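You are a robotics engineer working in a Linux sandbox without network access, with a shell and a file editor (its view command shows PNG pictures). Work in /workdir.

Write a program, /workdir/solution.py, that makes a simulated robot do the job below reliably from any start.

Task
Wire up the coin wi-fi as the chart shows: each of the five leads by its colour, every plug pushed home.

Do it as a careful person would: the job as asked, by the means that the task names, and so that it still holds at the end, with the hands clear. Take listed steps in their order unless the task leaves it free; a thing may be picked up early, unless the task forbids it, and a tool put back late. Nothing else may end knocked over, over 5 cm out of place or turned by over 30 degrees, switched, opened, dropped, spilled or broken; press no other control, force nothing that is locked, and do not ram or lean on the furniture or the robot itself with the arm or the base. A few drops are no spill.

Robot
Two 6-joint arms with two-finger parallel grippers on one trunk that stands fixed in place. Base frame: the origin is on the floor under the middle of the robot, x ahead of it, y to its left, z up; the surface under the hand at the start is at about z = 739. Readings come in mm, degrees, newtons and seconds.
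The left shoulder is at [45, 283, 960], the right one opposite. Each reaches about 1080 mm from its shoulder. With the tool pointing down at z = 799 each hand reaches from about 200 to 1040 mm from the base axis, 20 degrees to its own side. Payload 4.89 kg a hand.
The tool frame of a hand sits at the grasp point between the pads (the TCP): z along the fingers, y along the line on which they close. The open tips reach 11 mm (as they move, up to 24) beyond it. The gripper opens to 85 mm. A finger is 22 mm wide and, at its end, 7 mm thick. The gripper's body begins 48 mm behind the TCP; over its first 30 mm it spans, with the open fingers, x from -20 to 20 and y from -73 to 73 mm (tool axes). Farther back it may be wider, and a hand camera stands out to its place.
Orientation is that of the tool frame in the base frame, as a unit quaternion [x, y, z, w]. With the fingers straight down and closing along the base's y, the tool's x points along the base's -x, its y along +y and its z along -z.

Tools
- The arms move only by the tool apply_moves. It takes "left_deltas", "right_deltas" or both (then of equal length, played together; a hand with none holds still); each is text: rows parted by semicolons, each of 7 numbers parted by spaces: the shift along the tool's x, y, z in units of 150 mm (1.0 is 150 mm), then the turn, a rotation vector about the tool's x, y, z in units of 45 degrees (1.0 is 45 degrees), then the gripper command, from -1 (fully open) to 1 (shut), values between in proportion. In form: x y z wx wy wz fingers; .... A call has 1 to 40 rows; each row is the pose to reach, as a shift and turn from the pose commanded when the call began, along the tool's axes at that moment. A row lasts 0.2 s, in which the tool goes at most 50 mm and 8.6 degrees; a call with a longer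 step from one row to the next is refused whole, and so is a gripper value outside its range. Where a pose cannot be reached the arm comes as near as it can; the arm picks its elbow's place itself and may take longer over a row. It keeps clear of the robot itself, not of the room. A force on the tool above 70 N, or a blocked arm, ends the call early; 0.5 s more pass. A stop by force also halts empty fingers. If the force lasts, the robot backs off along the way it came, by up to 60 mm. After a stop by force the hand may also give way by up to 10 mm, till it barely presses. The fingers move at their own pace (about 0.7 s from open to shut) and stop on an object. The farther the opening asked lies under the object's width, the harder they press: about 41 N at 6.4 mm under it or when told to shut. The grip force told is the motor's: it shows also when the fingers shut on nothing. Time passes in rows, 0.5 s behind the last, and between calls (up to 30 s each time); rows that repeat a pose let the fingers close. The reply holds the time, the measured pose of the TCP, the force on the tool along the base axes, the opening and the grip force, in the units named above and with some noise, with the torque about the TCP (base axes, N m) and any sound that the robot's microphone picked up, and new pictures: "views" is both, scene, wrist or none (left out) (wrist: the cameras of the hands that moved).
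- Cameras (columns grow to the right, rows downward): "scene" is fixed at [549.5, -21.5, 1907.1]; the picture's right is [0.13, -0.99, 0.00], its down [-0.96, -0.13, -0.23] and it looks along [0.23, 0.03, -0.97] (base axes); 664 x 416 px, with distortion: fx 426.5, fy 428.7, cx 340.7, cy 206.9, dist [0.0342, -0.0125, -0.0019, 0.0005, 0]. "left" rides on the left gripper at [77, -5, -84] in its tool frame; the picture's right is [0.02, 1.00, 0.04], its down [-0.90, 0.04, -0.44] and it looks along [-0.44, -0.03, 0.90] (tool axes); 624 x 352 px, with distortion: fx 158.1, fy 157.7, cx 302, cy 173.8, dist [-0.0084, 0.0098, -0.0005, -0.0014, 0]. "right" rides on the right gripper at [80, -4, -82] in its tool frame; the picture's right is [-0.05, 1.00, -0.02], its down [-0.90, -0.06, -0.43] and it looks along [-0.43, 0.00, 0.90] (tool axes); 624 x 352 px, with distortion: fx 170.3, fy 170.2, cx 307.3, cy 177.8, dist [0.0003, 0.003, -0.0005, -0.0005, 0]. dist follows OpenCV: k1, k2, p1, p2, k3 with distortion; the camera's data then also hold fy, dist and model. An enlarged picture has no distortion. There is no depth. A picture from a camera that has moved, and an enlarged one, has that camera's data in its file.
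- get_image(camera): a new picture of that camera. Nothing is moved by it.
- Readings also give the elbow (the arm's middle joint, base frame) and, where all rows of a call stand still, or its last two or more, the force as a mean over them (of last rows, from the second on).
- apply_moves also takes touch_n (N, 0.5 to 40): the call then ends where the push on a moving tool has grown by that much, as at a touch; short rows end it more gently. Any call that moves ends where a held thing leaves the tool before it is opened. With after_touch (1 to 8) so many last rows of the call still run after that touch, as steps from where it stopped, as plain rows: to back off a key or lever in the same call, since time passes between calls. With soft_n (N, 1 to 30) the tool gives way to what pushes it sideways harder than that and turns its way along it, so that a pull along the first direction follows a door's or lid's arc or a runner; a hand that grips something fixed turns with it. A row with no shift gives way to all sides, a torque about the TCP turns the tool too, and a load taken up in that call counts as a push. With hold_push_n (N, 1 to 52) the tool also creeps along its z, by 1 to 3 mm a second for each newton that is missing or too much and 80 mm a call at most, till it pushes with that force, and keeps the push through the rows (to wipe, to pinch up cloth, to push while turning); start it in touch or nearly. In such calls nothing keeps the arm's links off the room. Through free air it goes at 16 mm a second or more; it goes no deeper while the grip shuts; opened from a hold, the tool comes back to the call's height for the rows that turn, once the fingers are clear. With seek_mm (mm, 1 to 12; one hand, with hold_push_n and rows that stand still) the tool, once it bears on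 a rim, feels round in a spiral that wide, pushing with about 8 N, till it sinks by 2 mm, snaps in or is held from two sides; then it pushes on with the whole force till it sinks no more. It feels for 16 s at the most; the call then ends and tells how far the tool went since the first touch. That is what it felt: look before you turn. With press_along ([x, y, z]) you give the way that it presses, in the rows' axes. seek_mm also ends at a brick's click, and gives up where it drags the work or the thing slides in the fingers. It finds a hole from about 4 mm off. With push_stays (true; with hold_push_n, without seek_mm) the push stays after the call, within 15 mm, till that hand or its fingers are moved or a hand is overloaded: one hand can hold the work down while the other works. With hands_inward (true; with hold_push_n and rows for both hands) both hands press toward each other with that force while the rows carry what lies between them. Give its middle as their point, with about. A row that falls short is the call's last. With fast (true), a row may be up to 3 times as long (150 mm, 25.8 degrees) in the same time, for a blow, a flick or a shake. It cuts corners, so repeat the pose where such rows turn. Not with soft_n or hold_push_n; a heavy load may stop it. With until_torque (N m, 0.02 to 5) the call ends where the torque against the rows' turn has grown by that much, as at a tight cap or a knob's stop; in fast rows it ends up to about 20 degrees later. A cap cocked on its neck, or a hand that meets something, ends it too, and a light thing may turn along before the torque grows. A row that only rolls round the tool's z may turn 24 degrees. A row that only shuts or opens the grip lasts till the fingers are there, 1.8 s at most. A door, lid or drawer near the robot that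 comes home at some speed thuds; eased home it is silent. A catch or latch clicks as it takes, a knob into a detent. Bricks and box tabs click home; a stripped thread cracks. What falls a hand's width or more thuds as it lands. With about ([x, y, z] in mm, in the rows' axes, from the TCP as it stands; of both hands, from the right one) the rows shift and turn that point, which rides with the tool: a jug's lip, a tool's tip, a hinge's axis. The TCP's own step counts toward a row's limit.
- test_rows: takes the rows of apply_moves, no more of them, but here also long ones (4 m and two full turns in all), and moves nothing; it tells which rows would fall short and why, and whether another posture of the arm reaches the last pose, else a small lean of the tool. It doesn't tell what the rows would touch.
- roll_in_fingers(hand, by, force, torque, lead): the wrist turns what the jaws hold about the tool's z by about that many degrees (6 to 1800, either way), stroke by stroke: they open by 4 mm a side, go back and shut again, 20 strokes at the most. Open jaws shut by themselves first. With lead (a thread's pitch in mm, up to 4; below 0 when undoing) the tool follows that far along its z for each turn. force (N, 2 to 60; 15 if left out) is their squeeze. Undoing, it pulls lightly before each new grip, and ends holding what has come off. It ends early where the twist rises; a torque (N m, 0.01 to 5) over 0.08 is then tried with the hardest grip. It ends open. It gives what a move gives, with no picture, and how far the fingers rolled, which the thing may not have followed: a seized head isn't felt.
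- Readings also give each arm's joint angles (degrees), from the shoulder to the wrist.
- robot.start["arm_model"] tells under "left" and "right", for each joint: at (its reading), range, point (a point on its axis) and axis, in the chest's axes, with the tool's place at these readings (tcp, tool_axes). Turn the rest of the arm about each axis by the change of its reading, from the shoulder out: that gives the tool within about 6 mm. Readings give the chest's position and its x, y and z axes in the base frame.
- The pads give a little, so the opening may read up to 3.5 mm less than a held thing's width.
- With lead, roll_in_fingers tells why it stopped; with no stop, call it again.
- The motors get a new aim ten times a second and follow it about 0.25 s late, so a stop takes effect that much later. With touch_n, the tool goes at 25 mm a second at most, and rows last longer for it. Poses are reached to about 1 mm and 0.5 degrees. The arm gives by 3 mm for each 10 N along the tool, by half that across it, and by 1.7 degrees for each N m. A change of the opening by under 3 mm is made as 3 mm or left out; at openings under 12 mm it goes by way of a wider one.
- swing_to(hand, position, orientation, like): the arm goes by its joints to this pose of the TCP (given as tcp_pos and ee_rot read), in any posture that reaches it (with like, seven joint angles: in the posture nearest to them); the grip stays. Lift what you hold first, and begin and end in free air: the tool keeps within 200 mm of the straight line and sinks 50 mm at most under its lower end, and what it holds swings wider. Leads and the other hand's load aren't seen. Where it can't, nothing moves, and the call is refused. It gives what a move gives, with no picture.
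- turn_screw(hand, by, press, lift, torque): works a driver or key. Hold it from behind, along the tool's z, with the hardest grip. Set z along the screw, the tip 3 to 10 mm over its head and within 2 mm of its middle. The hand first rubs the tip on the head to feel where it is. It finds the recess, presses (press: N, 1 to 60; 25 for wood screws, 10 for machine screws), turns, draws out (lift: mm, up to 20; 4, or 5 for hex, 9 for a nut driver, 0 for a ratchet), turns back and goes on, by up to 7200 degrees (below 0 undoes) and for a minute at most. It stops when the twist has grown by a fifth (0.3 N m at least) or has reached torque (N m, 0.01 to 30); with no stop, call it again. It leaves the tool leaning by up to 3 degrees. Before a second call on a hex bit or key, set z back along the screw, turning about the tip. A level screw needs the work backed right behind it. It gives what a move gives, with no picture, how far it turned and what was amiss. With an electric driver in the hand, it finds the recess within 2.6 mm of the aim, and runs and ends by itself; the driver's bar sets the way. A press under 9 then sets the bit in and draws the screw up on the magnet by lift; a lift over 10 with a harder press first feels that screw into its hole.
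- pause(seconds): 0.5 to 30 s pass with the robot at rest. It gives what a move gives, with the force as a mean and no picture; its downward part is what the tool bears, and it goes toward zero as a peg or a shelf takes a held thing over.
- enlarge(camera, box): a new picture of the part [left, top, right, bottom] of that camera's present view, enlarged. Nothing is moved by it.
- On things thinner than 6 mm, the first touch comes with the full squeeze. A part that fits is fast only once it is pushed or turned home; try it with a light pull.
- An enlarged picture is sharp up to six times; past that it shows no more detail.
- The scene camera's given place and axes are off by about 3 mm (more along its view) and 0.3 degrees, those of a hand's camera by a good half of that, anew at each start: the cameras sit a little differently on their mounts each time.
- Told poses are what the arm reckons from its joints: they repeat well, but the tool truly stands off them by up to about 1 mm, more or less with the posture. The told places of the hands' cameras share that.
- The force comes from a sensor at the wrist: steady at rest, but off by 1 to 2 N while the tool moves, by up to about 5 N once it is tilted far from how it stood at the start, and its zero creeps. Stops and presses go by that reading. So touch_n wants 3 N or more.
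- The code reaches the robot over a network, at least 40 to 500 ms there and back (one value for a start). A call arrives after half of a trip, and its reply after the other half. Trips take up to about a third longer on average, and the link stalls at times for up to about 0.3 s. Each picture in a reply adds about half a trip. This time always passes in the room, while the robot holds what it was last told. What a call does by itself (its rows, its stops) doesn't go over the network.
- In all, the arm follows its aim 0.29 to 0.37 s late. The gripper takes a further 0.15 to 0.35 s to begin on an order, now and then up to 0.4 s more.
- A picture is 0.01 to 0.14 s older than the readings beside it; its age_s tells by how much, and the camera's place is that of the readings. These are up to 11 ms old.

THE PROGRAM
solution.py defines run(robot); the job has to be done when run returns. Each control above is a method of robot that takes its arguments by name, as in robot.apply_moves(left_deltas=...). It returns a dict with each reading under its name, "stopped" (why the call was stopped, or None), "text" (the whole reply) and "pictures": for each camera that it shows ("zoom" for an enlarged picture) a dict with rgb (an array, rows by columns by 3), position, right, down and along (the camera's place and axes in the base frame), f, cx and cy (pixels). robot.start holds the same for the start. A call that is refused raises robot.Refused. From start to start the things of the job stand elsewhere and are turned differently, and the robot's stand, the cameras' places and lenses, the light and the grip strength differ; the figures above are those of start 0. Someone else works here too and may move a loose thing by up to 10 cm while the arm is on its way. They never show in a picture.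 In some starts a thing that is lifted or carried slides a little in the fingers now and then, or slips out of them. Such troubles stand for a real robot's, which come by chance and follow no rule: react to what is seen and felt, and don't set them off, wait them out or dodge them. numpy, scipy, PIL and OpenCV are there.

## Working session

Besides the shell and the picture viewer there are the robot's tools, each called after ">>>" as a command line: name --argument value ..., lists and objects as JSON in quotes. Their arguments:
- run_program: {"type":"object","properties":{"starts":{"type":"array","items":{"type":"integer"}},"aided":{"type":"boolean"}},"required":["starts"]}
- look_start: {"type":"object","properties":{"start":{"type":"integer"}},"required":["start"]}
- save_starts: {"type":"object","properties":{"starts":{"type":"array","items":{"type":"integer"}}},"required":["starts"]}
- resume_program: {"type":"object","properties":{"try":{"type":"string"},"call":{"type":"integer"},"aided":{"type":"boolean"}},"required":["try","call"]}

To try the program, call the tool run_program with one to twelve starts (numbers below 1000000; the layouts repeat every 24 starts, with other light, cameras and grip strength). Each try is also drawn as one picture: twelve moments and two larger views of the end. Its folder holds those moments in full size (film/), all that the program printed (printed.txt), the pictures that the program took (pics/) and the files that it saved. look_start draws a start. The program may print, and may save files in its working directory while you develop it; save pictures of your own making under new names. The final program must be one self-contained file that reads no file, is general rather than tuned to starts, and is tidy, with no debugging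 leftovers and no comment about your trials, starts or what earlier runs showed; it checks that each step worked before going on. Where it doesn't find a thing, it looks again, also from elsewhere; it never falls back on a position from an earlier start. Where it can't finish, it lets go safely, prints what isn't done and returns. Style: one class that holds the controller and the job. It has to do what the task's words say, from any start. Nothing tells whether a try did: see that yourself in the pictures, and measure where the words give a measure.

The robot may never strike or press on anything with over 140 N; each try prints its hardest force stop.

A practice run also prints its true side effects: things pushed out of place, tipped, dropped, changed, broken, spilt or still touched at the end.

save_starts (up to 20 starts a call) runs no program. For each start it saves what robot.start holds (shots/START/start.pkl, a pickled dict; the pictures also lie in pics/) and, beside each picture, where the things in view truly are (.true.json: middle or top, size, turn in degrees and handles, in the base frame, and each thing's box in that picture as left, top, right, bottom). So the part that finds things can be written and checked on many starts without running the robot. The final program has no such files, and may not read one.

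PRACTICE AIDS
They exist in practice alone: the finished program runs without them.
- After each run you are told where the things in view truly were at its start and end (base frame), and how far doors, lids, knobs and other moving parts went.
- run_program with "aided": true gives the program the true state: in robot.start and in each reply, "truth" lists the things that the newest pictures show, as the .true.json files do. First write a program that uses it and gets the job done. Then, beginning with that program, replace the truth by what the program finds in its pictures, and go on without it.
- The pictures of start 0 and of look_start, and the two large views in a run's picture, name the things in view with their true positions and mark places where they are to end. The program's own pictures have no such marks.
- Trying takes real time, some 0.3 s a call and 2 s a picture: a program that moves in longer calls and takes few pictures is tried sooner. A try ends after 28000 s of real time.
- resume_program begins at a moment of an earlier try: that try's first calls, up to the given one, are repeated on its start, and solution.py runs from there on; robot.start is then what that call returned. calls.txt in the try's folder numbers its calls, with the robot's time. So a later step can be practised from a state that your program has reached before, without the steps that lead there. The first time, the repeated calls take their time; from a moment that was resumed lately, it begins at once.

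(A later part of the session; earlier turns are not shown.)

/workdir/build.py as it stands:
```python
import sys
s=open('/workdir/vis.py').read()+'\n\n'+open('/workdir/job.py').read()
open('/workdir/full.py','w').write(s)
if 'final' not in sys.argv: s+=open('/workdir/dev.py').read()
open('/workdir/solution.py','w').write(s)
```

```bash
cd /workdir && sed -n 1,380p job.py
```

```text
# Points on the fronts, tops and sides of the units.
WALLS = np.concatenate([
    part.reshape(-1, 3) for y0, y1, depth, height in UNITS.values() for part in (
        grid([0], np.linspace(y0, y1, 24), np.linspace(0, height, 18)),
        grid(np.linspace(0, depth, 14), np.linspace(y0, y1, 24), [height]),
        grid(np.linspace(0, depth, 14), [y0, y1], np.linspace(0, height, 18)))])


def tool_axes(yaw=0.0, tilt=0.0):
    """Fingers down, closing across the direction yaw, their tips swung that way by tilt."""
    return turn(yaw, tilt) @ np.diag([-1.0, 1.0, -1.0])


def spare_reach(hand, position, axes):
    """How much farther (mm) the arm could stretch than this pose in the base frame asks."""
    wrist = position - 242 * axes[:, 2] - [60, 420 * SIDE[hand], 960]
    heading = np.arctan2(wrist[1], wrist[0]) + SIDE[hand] * np.arcsin(min(133 / np.hypot(*wrist[:2]), 1))
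    along, across, _ = turn(np.degrees(heading)).T
    link = np.cross(axes[:, 2], across)
    rest = wrist - 100 * link / np.linalg.norm(link)
    return 817 - np.hypot(rest @ along, rest[2])


def clearance(position, axes, opening, points):
    """About the least distance from the gripper, with its camera, to any of the points."""
    x, y, z = ((points - position) @ axes).T
    levels = [-98, -82, -80, -70, -45, -22, -15, 17, 20]
    half = opening / 2
    wide = np.interp(z, levels, [40, 40, 64 + half / 7, 64 + half / 7, 44 + half / 1.6, 32 + half,
                                 14 + half, 14 + half, 7 + half])
    thick = np.interp(z, levels, [38, 20, 20, 19, 15, 14, 11, 11, 11])
    return min(np.max([abs(x) - thick, abs(y) - wide, z - FINGER], 0).min(),
               np.max([abs(x + 42) - 11, abs(y) - 18, abs(z + 101) - 20], 0).min(),
               np.max([abs(x - 70) - 30, abs(y) - 24, abs(z + 100) - 21], 0).min())


def grasp_pose(point, yaw, tilt):
    """The tool pose whose fingers stand on the top, with the middle of their ends over the point."""
    axes = tool_axes(yaw, tilt)
    return np.r_[point[:2], 11 * np.sin(np.radians(abs(tilt)))] - FINGER * axes[:, 2], axes


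def body_point(plug):
    """Where the fingers take a plug so that they stay clear of the unit when it is home."""
    return plug.place - 16 * turn(plug.yaw)[:, 0]


def clutter(plan, layer, point, yaw, along, across):
    """Area (mm2) that a layer covers in two strips, one on each side of a line through the point."""
    side = np.arange(*across, 1.0)
    return read_plan(plan, layer, grid(np.arange(*along, 1.0), np.r_[side, -side], [0])[:, :, 0]
                     @ turn(yaw).T + point).sum()


def in_the_way(plan, plug, opening):
    """For each colour, the area of that lead that lies over the plug or where the fingers go."""
    kind = KIND[plug.colour]
    areas = []
    for colour, layer in zip(COLOURS, plan.leads):
        area = clutter(plan, layer, plug.place, plug.yaw, (-30, -3), (kind.width / 2 + 3, opening / 2 + 9))
        if colour != plug.colour:
            end = -2 if colour == "black" else kind.nose
            area += clutter(plan, layer, plug.place, plug.yaw, (-kind.length, end), (0.5, kind.width / 2 + 2))
        areas.append(area)
    return np.array(areas)


def gap_shown(view, socket):
    """How far from its unit a view from above shows the body of the socket's plug to end; 30 if it shows none."""
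    sleeves = grid(np.arange(-42, -32), socket + np.arange(-5, 6), [SOCKET_Z])[:, :, 0]
    shown = sample(view.leads[COLOURS.index(SOCKETS[socket])], project(view, sleeves)).mean(0)
    if shown.max() < 0.4:
        return 30.0
    ridge = grid(np.arange(-20, 4, 0.25), shown @ sleeves[0, :, 1] / shown.sum() + np.arange(-1.5, 2), [SOCKET_Z + 6])
    colour = np.log(sample(view.rgb.astype(np.float32), project(view, ridge[:, :, 0])).mean(1) + 12)
    change = np.linalg.norm(colour[6:] - colour[:-6], axis=1)
    return -ridge[3 + np.argmax(change > min(0.35, 0.9 * change.max())), 0, 0, 0]


def cord_between(first, second):
    """Points along a cord between two plugs, each given as (front, yaw), as seen from above."""
    backs = [-turn(yaw)[:2, 0] for _, yaw in (first, second)]
    ends = [np.asarray(front)[:2] + 39 * back for (front, _), back in zip((first, second), backs)]
    t = np.linspace(0, 1, 40)[:, None]
    for handle in range(20, 260, 10):
        curve = (ends[0] * (1 - t) ** 2 * (1 + 2 * t) + ends[1] * t ** 2 * (3 - 2 * t)
                 + 3 * handle * t * (1 - t) * (backs[0] * (1 - t) + backs[1] * t))
        if np.linalg.norm(np.diff(curve, axis=0), axis=1).sum() > CORD - 15:
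            break
    return curve


def hindrance(plug, cord, sockets):
    """From 0 to 1, how far a plugged lead would keep the fingers from a loose plug."""
    line = plug.place[:2] + np.outer(np.arange(-45, 11, 5), turn(plug.yaw)[:2, 0])
    gap = np.linalg.norm(line[:, None] - cord, axis=2).min()
    room = clearance(*grasp_pose(body_point(plug), plug.yaw, 22), 28, np.concatenate([seated(y) for y in sockets]))
    return max(ramp(gap, 40, 15), ramp(room, 12, 0))


def next_plug(plan, plugs, plugged):
    """The first of the order of plugs in which the leads get least in each other's way."""
    count = len(plugs)
    mates = {colour: [k for k in range(count) if plugs[k].colour == colour] for colour in COLOURS}
    costs = {}
    for lead, (colour, own) in enumerate(mates.items()):
        loose = [ramp(in_the_way(plan, plug, 26)[lead], 10, 40) for plug in plugs]
        for mask in range(1 << len(own)):
            done = [k for n, k in enumerate(own) if mask >> n & 1]
            sockets = [y for y in CHART[colour] if y in plugged] + [plugs[k].socket for k in done]
            left = [plugs[k] for k in own if k not in done]
            ends = [((0, y), 0) for y in sockets] + [(plug.place, plug.yaw) for plug in left]
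            cost = np.zeros(count)
            if sockets and len(ends) == 2:
                cord = cord_between(*ends)
                cost += [hindrance(plug, cord if plug.colour != colour else cord[:20], sockets) for plug in plugs]
            cost += np.multiply(loose, 0.5 if not done else 0.25 if left else 0.0)
            if not sockets and len(own) == 2:
                for k, other in (own, own[::-1]):
                    outward = np.sign(plugs[k].socket - plugs[other].socket)
                    span = (plugs[k].socket - plugs[other].place[1]) * outward
                    cost[k] += ramp(span, 30, -30) + 0.7 * ramp(span, 220, 330)
            costs[colour, sum(1 << k for k in done)] = cost
    masks = {colour: sum(1 << k for k in own) for colour, own in mates.items()}
    best = {(1 << count) - 1: (0.0, None)}
    for done in range((1 << count) - 2, -1, -1):
        cost = np.minimum(sum(costs[colour, done & mask] for colour, mask in masks.items()), 1.5)
        early = 1 + 0.03 * (count - bin(done).count("1"))
        best[done] = min((best[done | 1 << k][0] + early * (cost[k] + plugs[k].doubt)
                          + (early - 1) * -plugs[k].place[0] / 300, k) for k in range(count) if not done >> k & 1)
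    return plugs[best[0][1]]


class Wiring:
    """Drives the two arms and wires the units."""

    def __init__(self, robot):
        self.robot = robot
        self.state = dict(robot.start)
        self.aim = {hand: self.measured(hand) for hand in SIDE}
        self.opening = {hand: 85.0 for hand in SIDE}
        self.cameras = {hand: make_view(robot.start["pictures"][hand], *self.aim[hand]) for hand in SIDE}
        self.frames = {name: (np.zeros(3), np.eye(3)) for name in ("left", "right", "scene")}
        self.parked = set()
        self.snapped = False
        self.tints = None
        self.plan = None
        self.plugged = {}
        self.setbacks = []
        self.tows = dict.fromkeys(COLOURS, 0)

    # Moving

    def measured(self, hand):
        """The tool's pose in the base frame."""
        return (np.array(self.state[hand + "_tcp_pos"], float),
                Rotation.from_quat(self.state[hand + "_ee_rot"]).as_matrix())

    def pose(self, hand):
        origin, frame = self.frames[hand]
        position, axes = self.measured(hand)
        return (position - origin) @ frame, frame.T @ axes

    def in_base(self, hand, position, axes):
        origin, frame = self.frames[hand]
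        return origin + frame @ position, frame @ axes

    def reach(self, hand, position, axes):
        return spare_reach(hand, *self.in_base(hand, position, axes))

    def force(self, hand):
        return np.array(self.state[hand + "_ft_force"], float) @ self.frames[hand][1]

    def play(self, hand, rows, **options):
        fingers = 1 - 2 * self.opening[hand] / 85
        text = "; ".join(" ".join(f"{value:.5f}" for value in (*row, fingers)) for row in rows)
        reply = self.robot.apply_moves(**{hand + "_deltas": text}, **options)
        self.state = {**self.state, "heard": "", **reply}
        self.snapped = (self.snapped or "snap" in str(self.state["heard"])) and "pop" not in str(self.state["heard"])
        if reply["stopped"]:
            self.aim[hand] = self.measured(hand)
        return not reply["stopped"]

    def drive(self, hand, position, axes, step=40.0, rest=0, **options):
        """Moves the tool straight to a pose in the base frame; tells whether it got there unstopped."""
        start, start_axes = self.aim[hand]
        shift = (position - start) @ start_axes
        spin = Rotation.from_matrix(start_axes.T @ axes).as_rotvec(degrees=True)
        count = int(min(40 - rest, 1 + max(np.linalg.norm(shift) / step, np.linalg.norm(spin) / 7)))
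        shares = np.minimum(np.arange(1, count + rest + 1) / count, 1)
        self.aim[hand] = position, axes
        self.parked.discard(hand)
        if not self.play(hand, np.outer(shares, np.r_[shift / 150, spin / 45]), **options):
            return False
        if np.linalg.norm(shift) < 8 or np.linalg.norm(self.force(hand)) > 5:
            return True
        now, now_axes = self.measured(hand)
        arrived = np.linalg.norm(now - position) < 8
        share = 0.5 if arrived else 1.0
        lag = Rotation.from_matrix(axes.T @ now_axes).as_rotvec()
        self.aim[hand] = position + share * (now - position), axes @ Rotation.from_rotvec(share * lag).as_matrix()
        return arrived

    def go(self, hand, position, axes, **options):
        return self.drive(hand, *self.in_base(hand, position, axes), **options)

    def shift(self, hand, by, **options):
        position, axes = self.aim[hand]
        return self.drive(hand, position + self.frames[hand][1] @ by, axes, **options)

    def grip(self, hand, opening):
        self.opening[hand] = opening
        self.play(hand, np.zeros((1, 6)))
        return self.state[hand + "_grip_width"]

    def withdraw(self, hand):
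        """Draws the empty fingers back along their length till they are above the leads. A cord that catches
        on them is slackened first."""
        for _ in range(8):
            position, axes = self.pose(hand)
            if position[2] > 160 or self.go(hand, position - axes[:, 2] * (185 - position[2]), axes, step=5, touch_n=4):
                return
            slack = 15 * AHEAD * (clearance(position, axes, 40, WALLS) > 25) - UP * min(12, max(position[2] - 45, 0))
            self.shift(hand, slack, step=3, touch_n=6)

    def park(self, hand):
        if hand not in self.parked:
            self.withdraw(hand)
            self.drive(hand, np.array([350.0, 450 * SIDE[hand], 1050]), tool_axes())
            self.parked.add(hand)

    def touch_down(self, hand, position, axes):
        """Lowers the fingers along their length onto the top; tells how far above the pose they touched."""
        down = axes[:, 2] / -axes[2, 2]
        self.go(hand, position - 9 * down, axes, step=5, touch_n=5)
        if not self.state["stopped"]:
            self.go(hand, position + 7 * down, axes, step=1.2, touch_n=3)
        return self.pose(hand)[0][2] - position[2]

    # Looking

    def zoom(self, name, point, scale):
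        """An enlarged view round a point, with about that many mm to a pixel."""
        if name == "scene":
            camera = make_view(self.robot.start["pictures"]["scene"], *self.frames[name])
        else:
            position, axes = self.pose(name)
            mount = self.cameras[name]
            camera = Record(**{**vars(mount), "eye": position + axes @ mount.eye, "axes": axes @ mount.axes})
        size = np.array(camera.rgb.shape[1::-1])
        half = size / 2 * np.clip(scale * camera.f[0] / ((point - camera.eye) @ camera.axes[:, 2]), 1 / 6, 1)
        middle = np.clip(project(camera, point), half, size - half)
        reply = self.robot.enlarge(camera=name, box=[int(round(edge)) for edge in (*middle - half, *middle + half)])
        view = make_view(reply["pictures"]["zoom"], *self.frames[name])
        if name != "scene":
            view.rows = int(project(view, view.eye + axes @ [-60, 0, 100])[1])
        return view

    def look_at(self, hand, point, distance, slant, scale, off_axis):
        """Brings the hand's camera to see the point at that slant from the vertical; None if out of reach."""
        for more, nearer in ((0, 1.0), (0, 0.85), (8, 0.85), (16, 0.85), (24, 0.85)):
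            axes = tool_axes(0, slant + more - off_axis)
            eye = point - distance * nearer * tool_axes(0, slant + more)[:, 2]
            position = eye - axes @ self.cameras[hand].eye
            if self.reach(hand, position, axes) > 12 and clearance(position, axes, 85, WALLS) > 20:
                self.park(OTHER[hand])
                self.go(hand, position, axes, rest=2)
                return self.zoom(hand, point, scale)
        return None

    def overviews(self):
        """Pictures that should show the whole row: the scene camera's, then each hand's."""
        yield self.robot.get_image(camera="scene")["pictures"]["scene"]
        for hand, side in SIDE.items():
            self.parked.discard(hand)
            self.drive(hand, np.array([560.0, 150 * side - 50, 1200]), tool_axes(0, 15), rest=2)
            picture = self.robot.get_image(camera=hand)["pictures"][hand]
            self.park(hand)
            yield picture

    def locate_row(self):
        for picture in self.overviews():
            pose, score = find_row(make_view(picture), ROUGH_TOP_Z)
            if score > 0.4:
                self.frames = dict.fromkeys(self.frames, (np.r_[pose[:2], ROUGH_TOP_Z], turn(pose[2])))
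                if self.measure_sockets(pose[2]):
                    return True
        return False

    def measure_sockets(self, yaw):
        """Fits the row's frame to the sockets, for each hand as its own camera sees them."""
        origin, axes = self.frames["scene"]
        marks = []
        for k, (hand, side) in enumerate(SIDE.items()):
            for y in (335, 175, 0, -155)[::side][:3]:
                view = self.look_at(hand, np.array([0, y, SOCKET_Z]), 240, 55, 0.4, off_axis=26)
                marks += [(k, view, *found) for found in (find_sockets(view) if view else [])]
            self.park(hand)
        if len({y for _, _, y, _ in marks}) < 5:
            return False

        def misfit(fit):
            errors = [project(view, fit[3 * k:3 * k + 3] + turn(fit[6]) @ [0, y, SOCKET_Z]) - pixel
                      for k, view, y, pixel in marks]
            return np.concatenate(errors + [0.05 * (fit[:3] - fit[3:6])])

        fit = least_squares(misfit, np.zeros(7), loss="soft_l1")
        fit = least_squares(misfit, fit.x, loss="cauchy")
        if np.percentile(abs(fit.fun), 75) > 1.5:
            return False
        for name, shift in (("left", fit.x[:3]), ("right", fit.x[3:6]), ("scene", (fit.x[:3] + fit.x[3:6]) / 2)):
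            self.frames[name] = origin + axes @ shift, turn(yaw + fit.x[6])
        return True

    def hand_for(self, point):
        """The hand that is out already if it reaches well over the point, else the one that reaches best."""
        return max(SIDE, key=lambda hand: min(self.reach(hand, point + 380 * UP - 50 * AHEAD, tool_axes()), 60)
                   + 15 * (hand not in self.parked))

    def top_views(self, viewpoint):
        """Views that together show the top in front of the row, from one of three viewpoints."""
        if viewpoint == 1:
            for hand in SIDE:
                self.park(hand)
            return [self.zoom("scene", np.array([-120.0, y, 0]), 0.8) for y in (-260, -40, 180, 420)]
        places, slant = ((-190, 100, 390), 8) if viewpoint == 0 else ((-300, -50, 220, 480), 28)
        spots = [np.array([-125.0, y, 0]) for y in places][::1 if "left" in self.parked else -1]
        return [self.look_at(self.hand_for(spot), spot, 470, slant, 0.95, off_axis=8) for spot in spots]

    def ends_in(self, colour):
        return sum(socket in self.plugged for socket in CHART[colour])

    def loose_plugs(self, plan):
        """For each colour, what looks like a loose plug in the plan."""
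        plugs = {colour: find_plugs(plan, colour) if self.ends_in(colour) < 2 else [] for colour in COLOURS}
        mark_noses(plan, sum(plugs.values(), []))
        return plugs

    def survey(self, viewpoint):
        """The loose plugs, each with the socket that it is to go into."""
        views = [read_colours(view, self.plugged) for view in self.top_views(viewpoint) if view]
        if self.tints is None and views:
            self.tints = learn_tints(views)
        self.plan = plan_of([segment(view, self.tints) for view in views], -300, 90, *TOP[2:], 1.5)
        loose, plugs = self.loose_plugs(self.plan), []
        for colour, sockets in CHART.items():
            free = sorted(set(sockets) - set(self.plugged))
            found = sorted(loose[colour], key=lambda plug: 0.06 * self.failures(plug) - plug.score)[:len(free)]
            if len(found) == 2:
                left = sum(turn(plug.yaw)[:, 1] for plug in found) + [0, 0.3, 0]
                found.sort(key=lambda plug: plug.place @ left)
            elif found:
                free.sort(key=lambda y: abs(y - found[0].place[1]))
            for plug, socket in zip(found, free):
                plug.socket = socket
                plug.doubt = (2 * max(self.failures(plug) - 1, 0) + 5 * (len(found) < len(free))
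                              + 10 * ramp(plug.score, 0.55, 0.3))
                plugs.append(plug)
        return plugs

    def failures(self, plug):
        return sum(colour == plug.colour and np.linalg.norm(place - plug.place) < 25 for colour, place in self.setbacks)

    def look_closely(self, hand, plug):
        """The plug as the hand's camera finds it, and the plan round it; (None, None) if it isn't there."""
        middle = plug.place - 80 * turn(np.clip(plug.yaw, -75, 75))[:, 0]
        view = self.look_at(hand, middle, 330, 6, 0.72, off_axis=8)
        if view is None:
            return None, None
        segment(read_colours(view, self.plugged), self.tints)
        x, y = plug.place[:2]
        plan = plan_of([view], x - 220, x + 110, y - 220, y + 220, 1.0)
        found = [each for each in self.loose_plugs(plan)[plug.colour] if np.linalg.norm(each.place - plug.place) < 40]
        if not found:
            return None, None
        fit = fit_lying(view, max(found, key=lambda each: each.score - np.linalg.norm(each.place - plug.place) / 100))
        fit.socket = plug.socket
        return fit, plan

    # Handling
```

```bash
cd /workdir && sed -n 380,729p job.py
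```

```text
    # Handling

    def obstacles(self):
        return np.concatenate([WALLS] + [seated(y) for y in self.plugged])

    def home_pose(self, socket, held):
        """The tool pose with the held plug home."""
        axes = tool_axes(0, held.tilt)
        return np.array([0, socket, SOCKET_Z]) - axes @ held.front, axes

    def plug_grasp(self, hand, plug):
        """The most upright grasp that can also bring the plug home, or None. The gripper leans away from the
        units, most of all from the tall timer."""
        for tilt in range(25 if unit_of(plug.socket) == "timer" else 18, 36, 4):
            position, axes = grasp_pose(body_point(plug), plug.yaw, tilt)
            home = self.home_pose(plug.socket, Record(front=(plug.place - position) @ axes, tilt=tilt))
            spare = min(self.reach(hand, position, axes), self.reach(hand, *home))
            if spare > 20 and abs(plug.yaw) < 160 and clearance(position, axes, 28, self.obstacles()) > 3:
                return Record(spare=spare, position=position, axes=axes, tilt=tilt)
        return None

    def pinch(self, hand, position, axes, opening):
        """Sets the fingers on the top and shuts them; gives their gap, or None if they met something else."""
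        self.opening[hand] = opening
        self.go(hand, position - 130 * axes[:, 2], axes)
        self.go(hand, position - 70 * axes[:, 2], axes, step=20)
        if self.touch_down(hand, position, axes) > 5:
            return None
        self.shift(hand, 0.8 * UP)
        return self.grip(hand, 0)

    def let_go(self, hand):
        self.grip(hand, min(self.state[hand + "_grip_width"] + 12, 85))
        self.withdraw(hand)

    def leave_lying(self, hand):
        """Lets go on the top. The fingers open wide just above it, so that nothing rides up wedged between them."""
        self.grip(hand, min(self.state[hand + "_grip_width"] + 12, 35))
        self.shift(hand, 12 * UP, step=3, touch_n=5)
        if clearance(*self.pose(hand), 50, self.obstacles()) > 2:
            self.grip(hand, 50)
            self.opening[hand] = 32
        self.withdraw(hand)

    def loops(self, plan):
        """The layer of the leads that are plugged in at both ends, through which the fingers must not sweep."""
        return plan.leads[[self.ends_in(colour) == 2 for colour in COLOURS]].sum(0)

    def free_spot(self, plug, fingers, behind, near):
        """A clear place for a plug that the fingers hold this far behind its front, within its cord's length."""
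        plan, own, loops = self.plan, COLOURS.index(plug.colour), self.loops(self.plan)
        taken = np.minimum(plan.leads.sum(0) - plan.leads[own] + 0.2 * ~plan.seen, 1).astype(np.float32)
        anchors = [np.array([-60, y, 6]) for y in CHART[plug.colour] if y in self.plugged]

        def cost(spot):
            held = spot - behind * AHEAD
            way = held - fingers
            swept = clutter(plan, loops, fingers, bearing(way[1::-1]), (0, np.hypot(*way[:2]) + 10), (0.5, 16))
            return (clutter(plan, taken, spot, 0, (-40, 20), (0.5, 24))
                    + 0.3 * clutter(plan, taken, spot, 0, (-60, 30), (24, 40)) + 3 * swept * (fingers[2] < 30)
                    + np.linalg.norm(spot - near) + 0.3 * abs(spot[1] - plug.socket) + 10 * max(-265 - held[0], 0)
                    + sum(20 * max(np.linalg.norm(held - anchor) + behind - CORD + 15, 0) for anchor in anchors)
                    + 400 * ramp(np.linalg.norm(spot - plug.place), 45, 25))

        return min(grid(np.arange(-200, -55, 12), near[1] + np.arange(-150, 151, 15), [6]).reshape(-1, 3), key=cost)

    def tow_grasps(self, hand, plug, plan):
        """The places on a plug's rear and its cord where the fingers can take it, the clearest first."""
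        kind, ahead = KIND[plug.colour], turn(plug.yaw)[:, 0]
        places = [(behind, plug.place - behind * ahead, plug.yaw, kind.width) for behind in (22, 33)]
        places += [(44 + 5 * k, point, yaw, 5.0) for k, (point, yaw) in enumerate(trace_cord(plan, plug, 160))][1:-3]
        leads, own, loops = plan.leads.sum(0), plan.leads[COLOURS.index(plug.colour)], self.loops(self.plan)
        grasps = []
        for behind, point, heading, width in places:
            heading = (heading + 180) % 360 - 180
            flip = 180 * np.sign(heading) * (abs(heading) > 105)
            area = (clutter(plan, leads, point, heading, (-14, 15), (width / 2 + 3, width / 2 + 17))
                    + clutter(plan, leads - own, point, heading, (-14, 15), (0.5, width / 2 + 3))
                    + 0.3 * clutter(self.plan, loops, point, heading, (-65, 0), (0.5, 16)))
            for tilt in (0, 12):
                position, axes = grasp_pose(point, heading - flip, tilt)
                room = clearance(position, axes, width + 14, self.obstacles())
                if room > 4 and self.reach(hand, position, axes) > 12:
                    grasps.append(Record(cost=area + 0.25 * behind + tilt, behind=behind, point=point,
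                                         heading=heading, flip=flip, tilt=tilt, opening=width + 14))
                    break
        return sorted(grasps, key=lambda grasp: grasp.cost)

    def tow(self, hand, plug, plan):
        """Draws a plug that can't be taken where it lies to a clear place, by its rear or by its cord."""
        grasps = self.tow_grasps(hand, plug, plan)
        if not grasps:
            return False
        grasp = grasps[2 * max(self.failures(plug) - 1, 0) % len(grasps)]
        yaw, last_yaw = grasp.heading - grasp.flip, -grasp.flip / 2
        gap = self.pinch(hand, *grasp_pose(grasp.point, yaw, grasp.tilt), grasp.opening)
        caught = gap is not None and gap > 1.5
        if caught:
            self.tows[plug.colour] += 1
            spot = self.free_spot(plug, grasp.point, grasp.behind, plug.place - 65 * turn(plug.yaw)[:, 0])
            out, end = grasp.point - 25 * turn(grasp.heading)[:, 0] * (not grasp.flip), spot - grasp.behind * AHEAD
            for point, heading, height in ((out, yaw, 8), (end + 20 * AHEAD, last_yaw, 12), (end, last_yaw, 5)):
                start = self.pose(hand)[0]
                position, axes = grasp_pose(point, heading, grasp.tilt)
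                if not self.go(hand, position + height * UP, axes, step=5, touch_n=5):
                    back = (start - self.pose(hand)[0]) * [1, 1, 0]
                    self.shift(hand, back * min(1, 20 / (np.linalg.norm(back) + 1)), step=5, touch_n=8)
                    break
        self.leave_lying(hand)
        return caught

    def put_down(self, hand, plug, held):
        """Lays the held plug on a clear place of the top."""
        position, axes = self.pose(hand)
        spot = self.free_spot(plug, position, 39, (position + axes @ held.front) * [1, 1, 0] - 90 * AHEAD)
        axes = tool_axes(0, held.tilt)
        position = spot - axes @ held.front
        self.go(hand, position + 65 * UP, axes, step=10, touch_n=8)
        self.shift(hand, (position[2] - 4 - self.pose(hand)[0][2]) * UP, step=3, touch_n=4)
        self.leave_lying(hand)

    def holds(self, hand, colour):
        return abs(self.state[hand + "_grip_width"] - KIND[colour].width) < 1.5

    def true_up(self, hand, error):
        """Corrects the place of a hand's camera, and all that it measured, across the fingers."""
        origin, frame = self.frames[hand]
        self.frames[hand] = origin - error * frame[:, 1], frame
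        self.cameras[hand].eye = self.cameras[hand].eye - error * LEFT

    def check_hold(self, hand, plug, held):
        """Shows the held plug to the camera; gives the hold, or None if it won't do. A yellow plug is shown in
        front of the black unit, since it looks like wood where it mirrors the others."""
        stop = np.array([-85, np.clip(plug.socket, 150, 200) if plug.colour == "yellow" else plug.socket, 72])
        if not (self.go(hand, stop - tool_axes() @ held.front, tool_axes(), step=10, touch_n=8, rest=1)
                and self.holds(hand, plug.colour)):
            return None
        view, mount = self.zoom(hand, stop - 18 * AHEAD, 0.16), self.cameras[hand]
        view.eye, view.axes = mount.eye, mount.axes
        seen = fit_held(view, plug.colour, held)
        if seen.score < 0.3:
            return held
        if seen.score > 0.5:
            self.true_up(hand, 0.7 * seen.front[1])
            seen.front[1] *= 0.3
        home = self.home_pose(plug.socket, seen)
        return seen if clearance(*home, 22, WALLS) > 0 and self.reach(hand, *home) > 3 else None

    def ease_off(self, hand):
        """Gives way to the force on the tool."""
        self.shift(hand, self.force(hand) * [0.3, 0.15, 0.15], step=3.0)

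    def front(self, hand, held):
        """Where the front of the held plug's body should be."""
        position, axes = self.pose(hand)
        return position + axes @ held.front

    def gap(self, hand, held):
        return -self.front(hand, held)[0]

    def push(self, hand, held, rim=np.inf, patience=8):
        """Pushes a plug, harder step by step, till it snaps home, slides in the fingers or shows that it is stuck
        on the socket's rim, at that gap. The socket leads the hand at first. Later the hand keeps to that line,
        as the arm sags under the push, and once it pushes hard it rocks the plug, for so many steps."""
        line, hard = self.front(hand, held), 0
        for _ in range(14 + patience):
            force, front = self.force(hand), self.front(hand, held)
            push = -force[0]
            hard += push > 24
            if self.snapped or front[0] > 4 or (push > 12 and -front[0] > rim) or hard > patience:
                break
            line = front if push < 8 else line
            rocking = np.array([0, 1.2 * np.sin(hard - 1.5), 0.6 + 1.5 * np.cos(hard - 1.5)]) * (hard > 0)
            steer = np.clip(line + rocking - front, -2, 2) * [0, 1, 1] + force * [0, 0.15, 0.25 if hard else 0.15]
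            self.shift(hand, min(2.5 if push < 20 else 1.6, (50 - push) / 3) * AHEAD + steer, step=1.0)
        if self.snapped:
            self.shift(hand, np.clip((30 + self.force(hand)[0]) / 3, 1.5, 3.5) * AHEAD, step=1.0)
        self.ease_off(hand)

    def in_socket(self, hand):
        """Whether the held plug's nose is held from both sides."""
        forces = []
        for by in (2, -4, 2):
            self.shift(hand, by * LEFT, step=2)
            forces.append(self.force(hand)[1])
        return forces[1] - forces[0] > 7

    def feel_for_socket(self, hand, held, nose, search):
        axes = tool_axes(0, held.tilt)
        self.play(hand, np.zeros((3, 6)), hold_push_n=9, seek_mm=search, press_along=list(axes[0]),
                  about=list(held.front + nose * axes[0]))
        self.aim[hand] = self.measured(hand)

    def resists_pull(self, hand):
        """Draws the held plug back lightly; tells whether it sticks in its socket."""
        self.shift(hand, -4 * AHEAD, step=1.0)
        sticks = self.force(hand)[0] > 5
        self.ease_off(hand)
        return sticks

    def regrip(self, hand, socket, held, gap, opening):
        """Sets the fingers anew round a plug that stands in its socket; tells whether they got there."""
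        position, axes = self.home_pose(socket, held)
        self.grip(hand, KIND[SOCKETS[socket]].width + 12)
        there = self.go(hand, position - gap * AHEAD, axes, step=5, touch_n=5, rest=1)
        if there:
            self.shift(hand, position - gap * AHEAD - self.pose(hand)[0])
            self.grip(hand, opening)
        return there

    def shove(self, hand, socket, tilt):
        """Pushes a tight plug by its shoulders, with the cord loose between the fingers."""
        kind = KIND[SOCKETS[socket]]
        behind = Record(front=[-11, 0, FINGER - 2] + kind.length * tool_axes(0, tilt)[0], tilt=tilt)
        if self.regrip(hand, socket, behind, kind.nose - 1.5, 7):
            self.push(hand, behind)
            if not self.snapped:
                self.push(hand, behind)

    def push_home(self, hand, plug, held, search):
        """Feels the held plug into its socket and pushes it home; takes it back and tells so if that fails."""
        nose = KIND[plug.colour].nose
        home, axes = self.home_pose(plug.socket, held)
        before = home - (nose + 5) * AHEAD
        self.snapped = False
        if (self.go(hand, before + [-10, 0, 22], axes, step=10, touch_n=10)
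                and self.go(hand, before, axes, step=5, touch_n=8, rest=1) and self.holds(hand, plug.colour)):
            self.shift(hand, before - self.pose(hand)[0])
            self.shift(hand, home - before, step=1.0, touch_n=3.5)
            rim = max(self.gap(hand, held) - 1.5, nose - 4)
            self.push(hand, held, rim)
            if not self.snapped and self.gap(hand, held) > rim - 1 and not self.in_socket(hand):
                self.feel_for_socket(hand, held, nose, search)
                self.push(hand, held, rim)
            if not self.snapped and self.gap(hand, held) > rim - 1 and self.in_socket(hand):
                self.push(hand, held)
            if not self.snapped and self.resists_pull(hand):
                self.shove(hand, plug.socket, held.tilt)
                if not self.snapped:
                    self.regrip(hand, plug.socket, held, 3, 0)
        if not self.snapped:
            self.shift(hand, -20 * AHEAD, step=3, touch_n=35)
        return self.snapped

    def plug_in(self, hand, plug, tilt):
        """Lifts the gripped plug and plugs it in. If two tries fail it is laid down again."""
        position, axes = self.pose(hand)
        taken = Record(front=(plug.place - position) @ axes * [1, 0, 1], tilt=tilt)
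        self.go(hand, position - 70 * axes[:, 2], axes, step=10, touch_n=8)
        for search, believable in ((4, np.inf), (7, 8)):
            seen = self.check_hold(hand, plug, taken)
            if seen is None:
                break
            held = seen if abs(seen.tilt - tilt) < believable else taken
            if self.push_home(hand, plug, held, search):
                self.plugged[plug.socket] = hand, held
                self.let_go(hand)
                return True
        if self.state[hand + "_grip_width"] > 1.5:
            self.put_down(hand, plug, taken)
        else:
            self.let_go(hand)
        return False

    def fetch(self, plug):
        """Takes one loose plug to its socket, or at least to a place where it can be taken."""
        def ease(hand):
            grasp, reach = self.plug_grasp(hand, plug), self.reach(hand, plug.place, tool_axes())
            return 1000 + min(grasp.spare, 150) - 4 * grasp.tilt + 0.01 * reach if grasp else reach

        hand = max(SIDE, key=ease)
        plug, plan = self.look_closely(hand, plug)
        if plug is None:
            return False
        grasp, width = self.plug_grasp(hand, plug), KIND[plug.colour].width
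        openings = [width + more for more in (18, 14, 10)
                    if in_the_way(plan, plug, width + more).sum() < 15 + 15 * self.tows[plug.colour] ** 2]
        if grasp is None or not openings or self.failures(plug) % 3 == 2:
            return self.tow(hand, plug, plan)
        if self.pinch(hand, grasp.position, grasp.axes, openings[0]) is None or not self.holds(hand, plug.colour):
            self.leave_lying(hand)
            return False
        return self.plug_in(hand, plug, grasp.tilt)

    def press_on(self, socket):
        """Pushes a socket's plug home once more; False if the fingers find no plug there."""
        hand, held = self.plugged[socket]
        position, axes = self.home_pose(socket, held)
        self.park(OTHER[hand])
        self.go(hand, position - 130 * axes[:, 2], axes)
        self.snapped = False
        if self.regrip(hand, socket, held, 5, 0) and self.holds(hand, SOCKETS[socket]):
            self.push(hand, Record(front=held.front + 2 * axes[0], tilt=held.tilt), patience=1)
        there = self.state[hand + "_grip_width"] > 6
        self.let_go(hand)
        return there

    def inspect_plugs(self):
        """The sockets whose plug is missing or stands out farther than its neighbours."""
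        doubtful = []
        for group in np.array_split(sorted(SOCKETS), 3)[::1 if "left" in self.parked else -1]:
            spot = np.array([-30, group.mean(), SOCKET_Z])
            view = self.look_at(self.hand_for(spot), spot, 340, 10, 0.5, off_axis=5)
            gaps = np.full(len(group), 30.0)
            if view is not None:
                segment(read_colours(view, ()), self.tints)
                gaps = np.array([gap_shown(view, socket) for socket in group])
            doubtful += group[gaps > min(np.median(gaps) + 1.8, 5)].tolist()
        return doubtful

    def wire(self):
        """Plugs in lead after lead till all ten plugs are seen or felt to be home."""
        for hand in SIDE:
            self.park(hand)
        if not self.locate_row():
            return
        misses = 0
        for _ in range(40):
            plugs = self.survey(misses // 2 % 3)
            plug = next_plug(self.plan, plugs, self.plugged) if plugs else None
            if plug and self.fetch(plug):
                misses = 0
            else:
                misses += 1
                self.setbacks += [(plug.colour, plug.place)] if plug else []
            if len(self.plugged) == len(SOCKETS):
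                for socket in self.inspect_plugs():
                    if not self.press_on(socket):
                        del self.plugged[socket]
            if len(self.plugged) == len(SOCKETS) or misses > 11:
                break

    def finish(self):
        """Lets go, takes the hands clear and tells what isn't done."""
        for hand in SIDE:
            if self.opening[hand] == 0:
                self.let_go(hand)
            self.park(hand)
        for socket, colour in SOCKETS.items():
            if socket not in self.plugged:
                print(f"Not done: the {colour} lead is not plugged into the {unit_of(socket)} unit.")


def run(robot):
    wiring = Wiring(robot)
    try:
        wiring.wire()
    except robot.Refused as refusal:
        print(f"Stopped, as the robot refused a call: {refusal}")
    wiring.finish()
```

```bash
cd /workdir && sed -i 's/for _ in range(40):/for _ in range(60):/' job.py && python build.py final && cmp solution.py full.py && wc -l solution.py && grep -n -i -E "truth|scramble|pickle|open\(|imwrite|debug|TODO|log\b" solution.py; grep -n "print(" solution.py; python -c "import ast,sys; t=ast.parse(open('solution.py').read()); print([n.name for n in t.body if isinstance(n,ast.ClassDef)])"; python -m pyflakes solution.py 2>/dev/null; awk 'length>120' solution.py | wc -l; md5sum solution.py; cat tally.sh; ls runs/027_* -d; ls runs/027_start1036
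```

```text
1163 solution.py
174:    log = np.log(rgb + 6)
175:    return np.stack([log[..., 0] - log[..., 1], (log[..., 0] + log[..., 1]) / 2 - log[..., 2]], -1)
239:    tints = TINTS + shifts[np.argmax(np.log(counts + 20).sum(1) - abs(shifts))]
372:        own = ramp(np.log((rgb[..., :2].sum(2) + 6) / wood[:2].sum()), -0.1, -1.2)
509:    colour = np.log(sample(view.rgb.astype(np.float32), project(view, ridge[:, :, 0])).mean(1) + 12)
1154:                print(f"Not done: the {colour} lead is not plugged into the {unit_of(socket)} unit.")
1162:        print(f"Stopped, as the robot refused a call: {refusal}")
['Wiring']
0
0fdbef43ead048f44c499a9627e339f9  solution.py
#!/bin/bash
for r in runs/$1; do echo ${r#runs/} snap $(grep -c snap $r/log.txt) pop $(grep -c " pop" $r/log.txt) thud $(grep -c thud $r/log.txt) shove $(grep -c "> shove" $r/log.txt) seek $(grep -c SEEK $r/log.txt) tow $(grep -c "> tow" $r/log.txt) putdown $(grep -c "> put_down" $r/log.txt) press $(grep -c "> press_on" $r/log.txt) $(tail -1 $r/printed.txt); done
runs/027_start1032
runs/027_start1033
runs/027_start1034
runs/027_start1035
runs/027_start1036
runs/027_start1037
runs/027_start1038
runs/027_start1039
calls.txt
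film
film.png
log.pkl
log.txt
pics
printed.txt
solution.py
```

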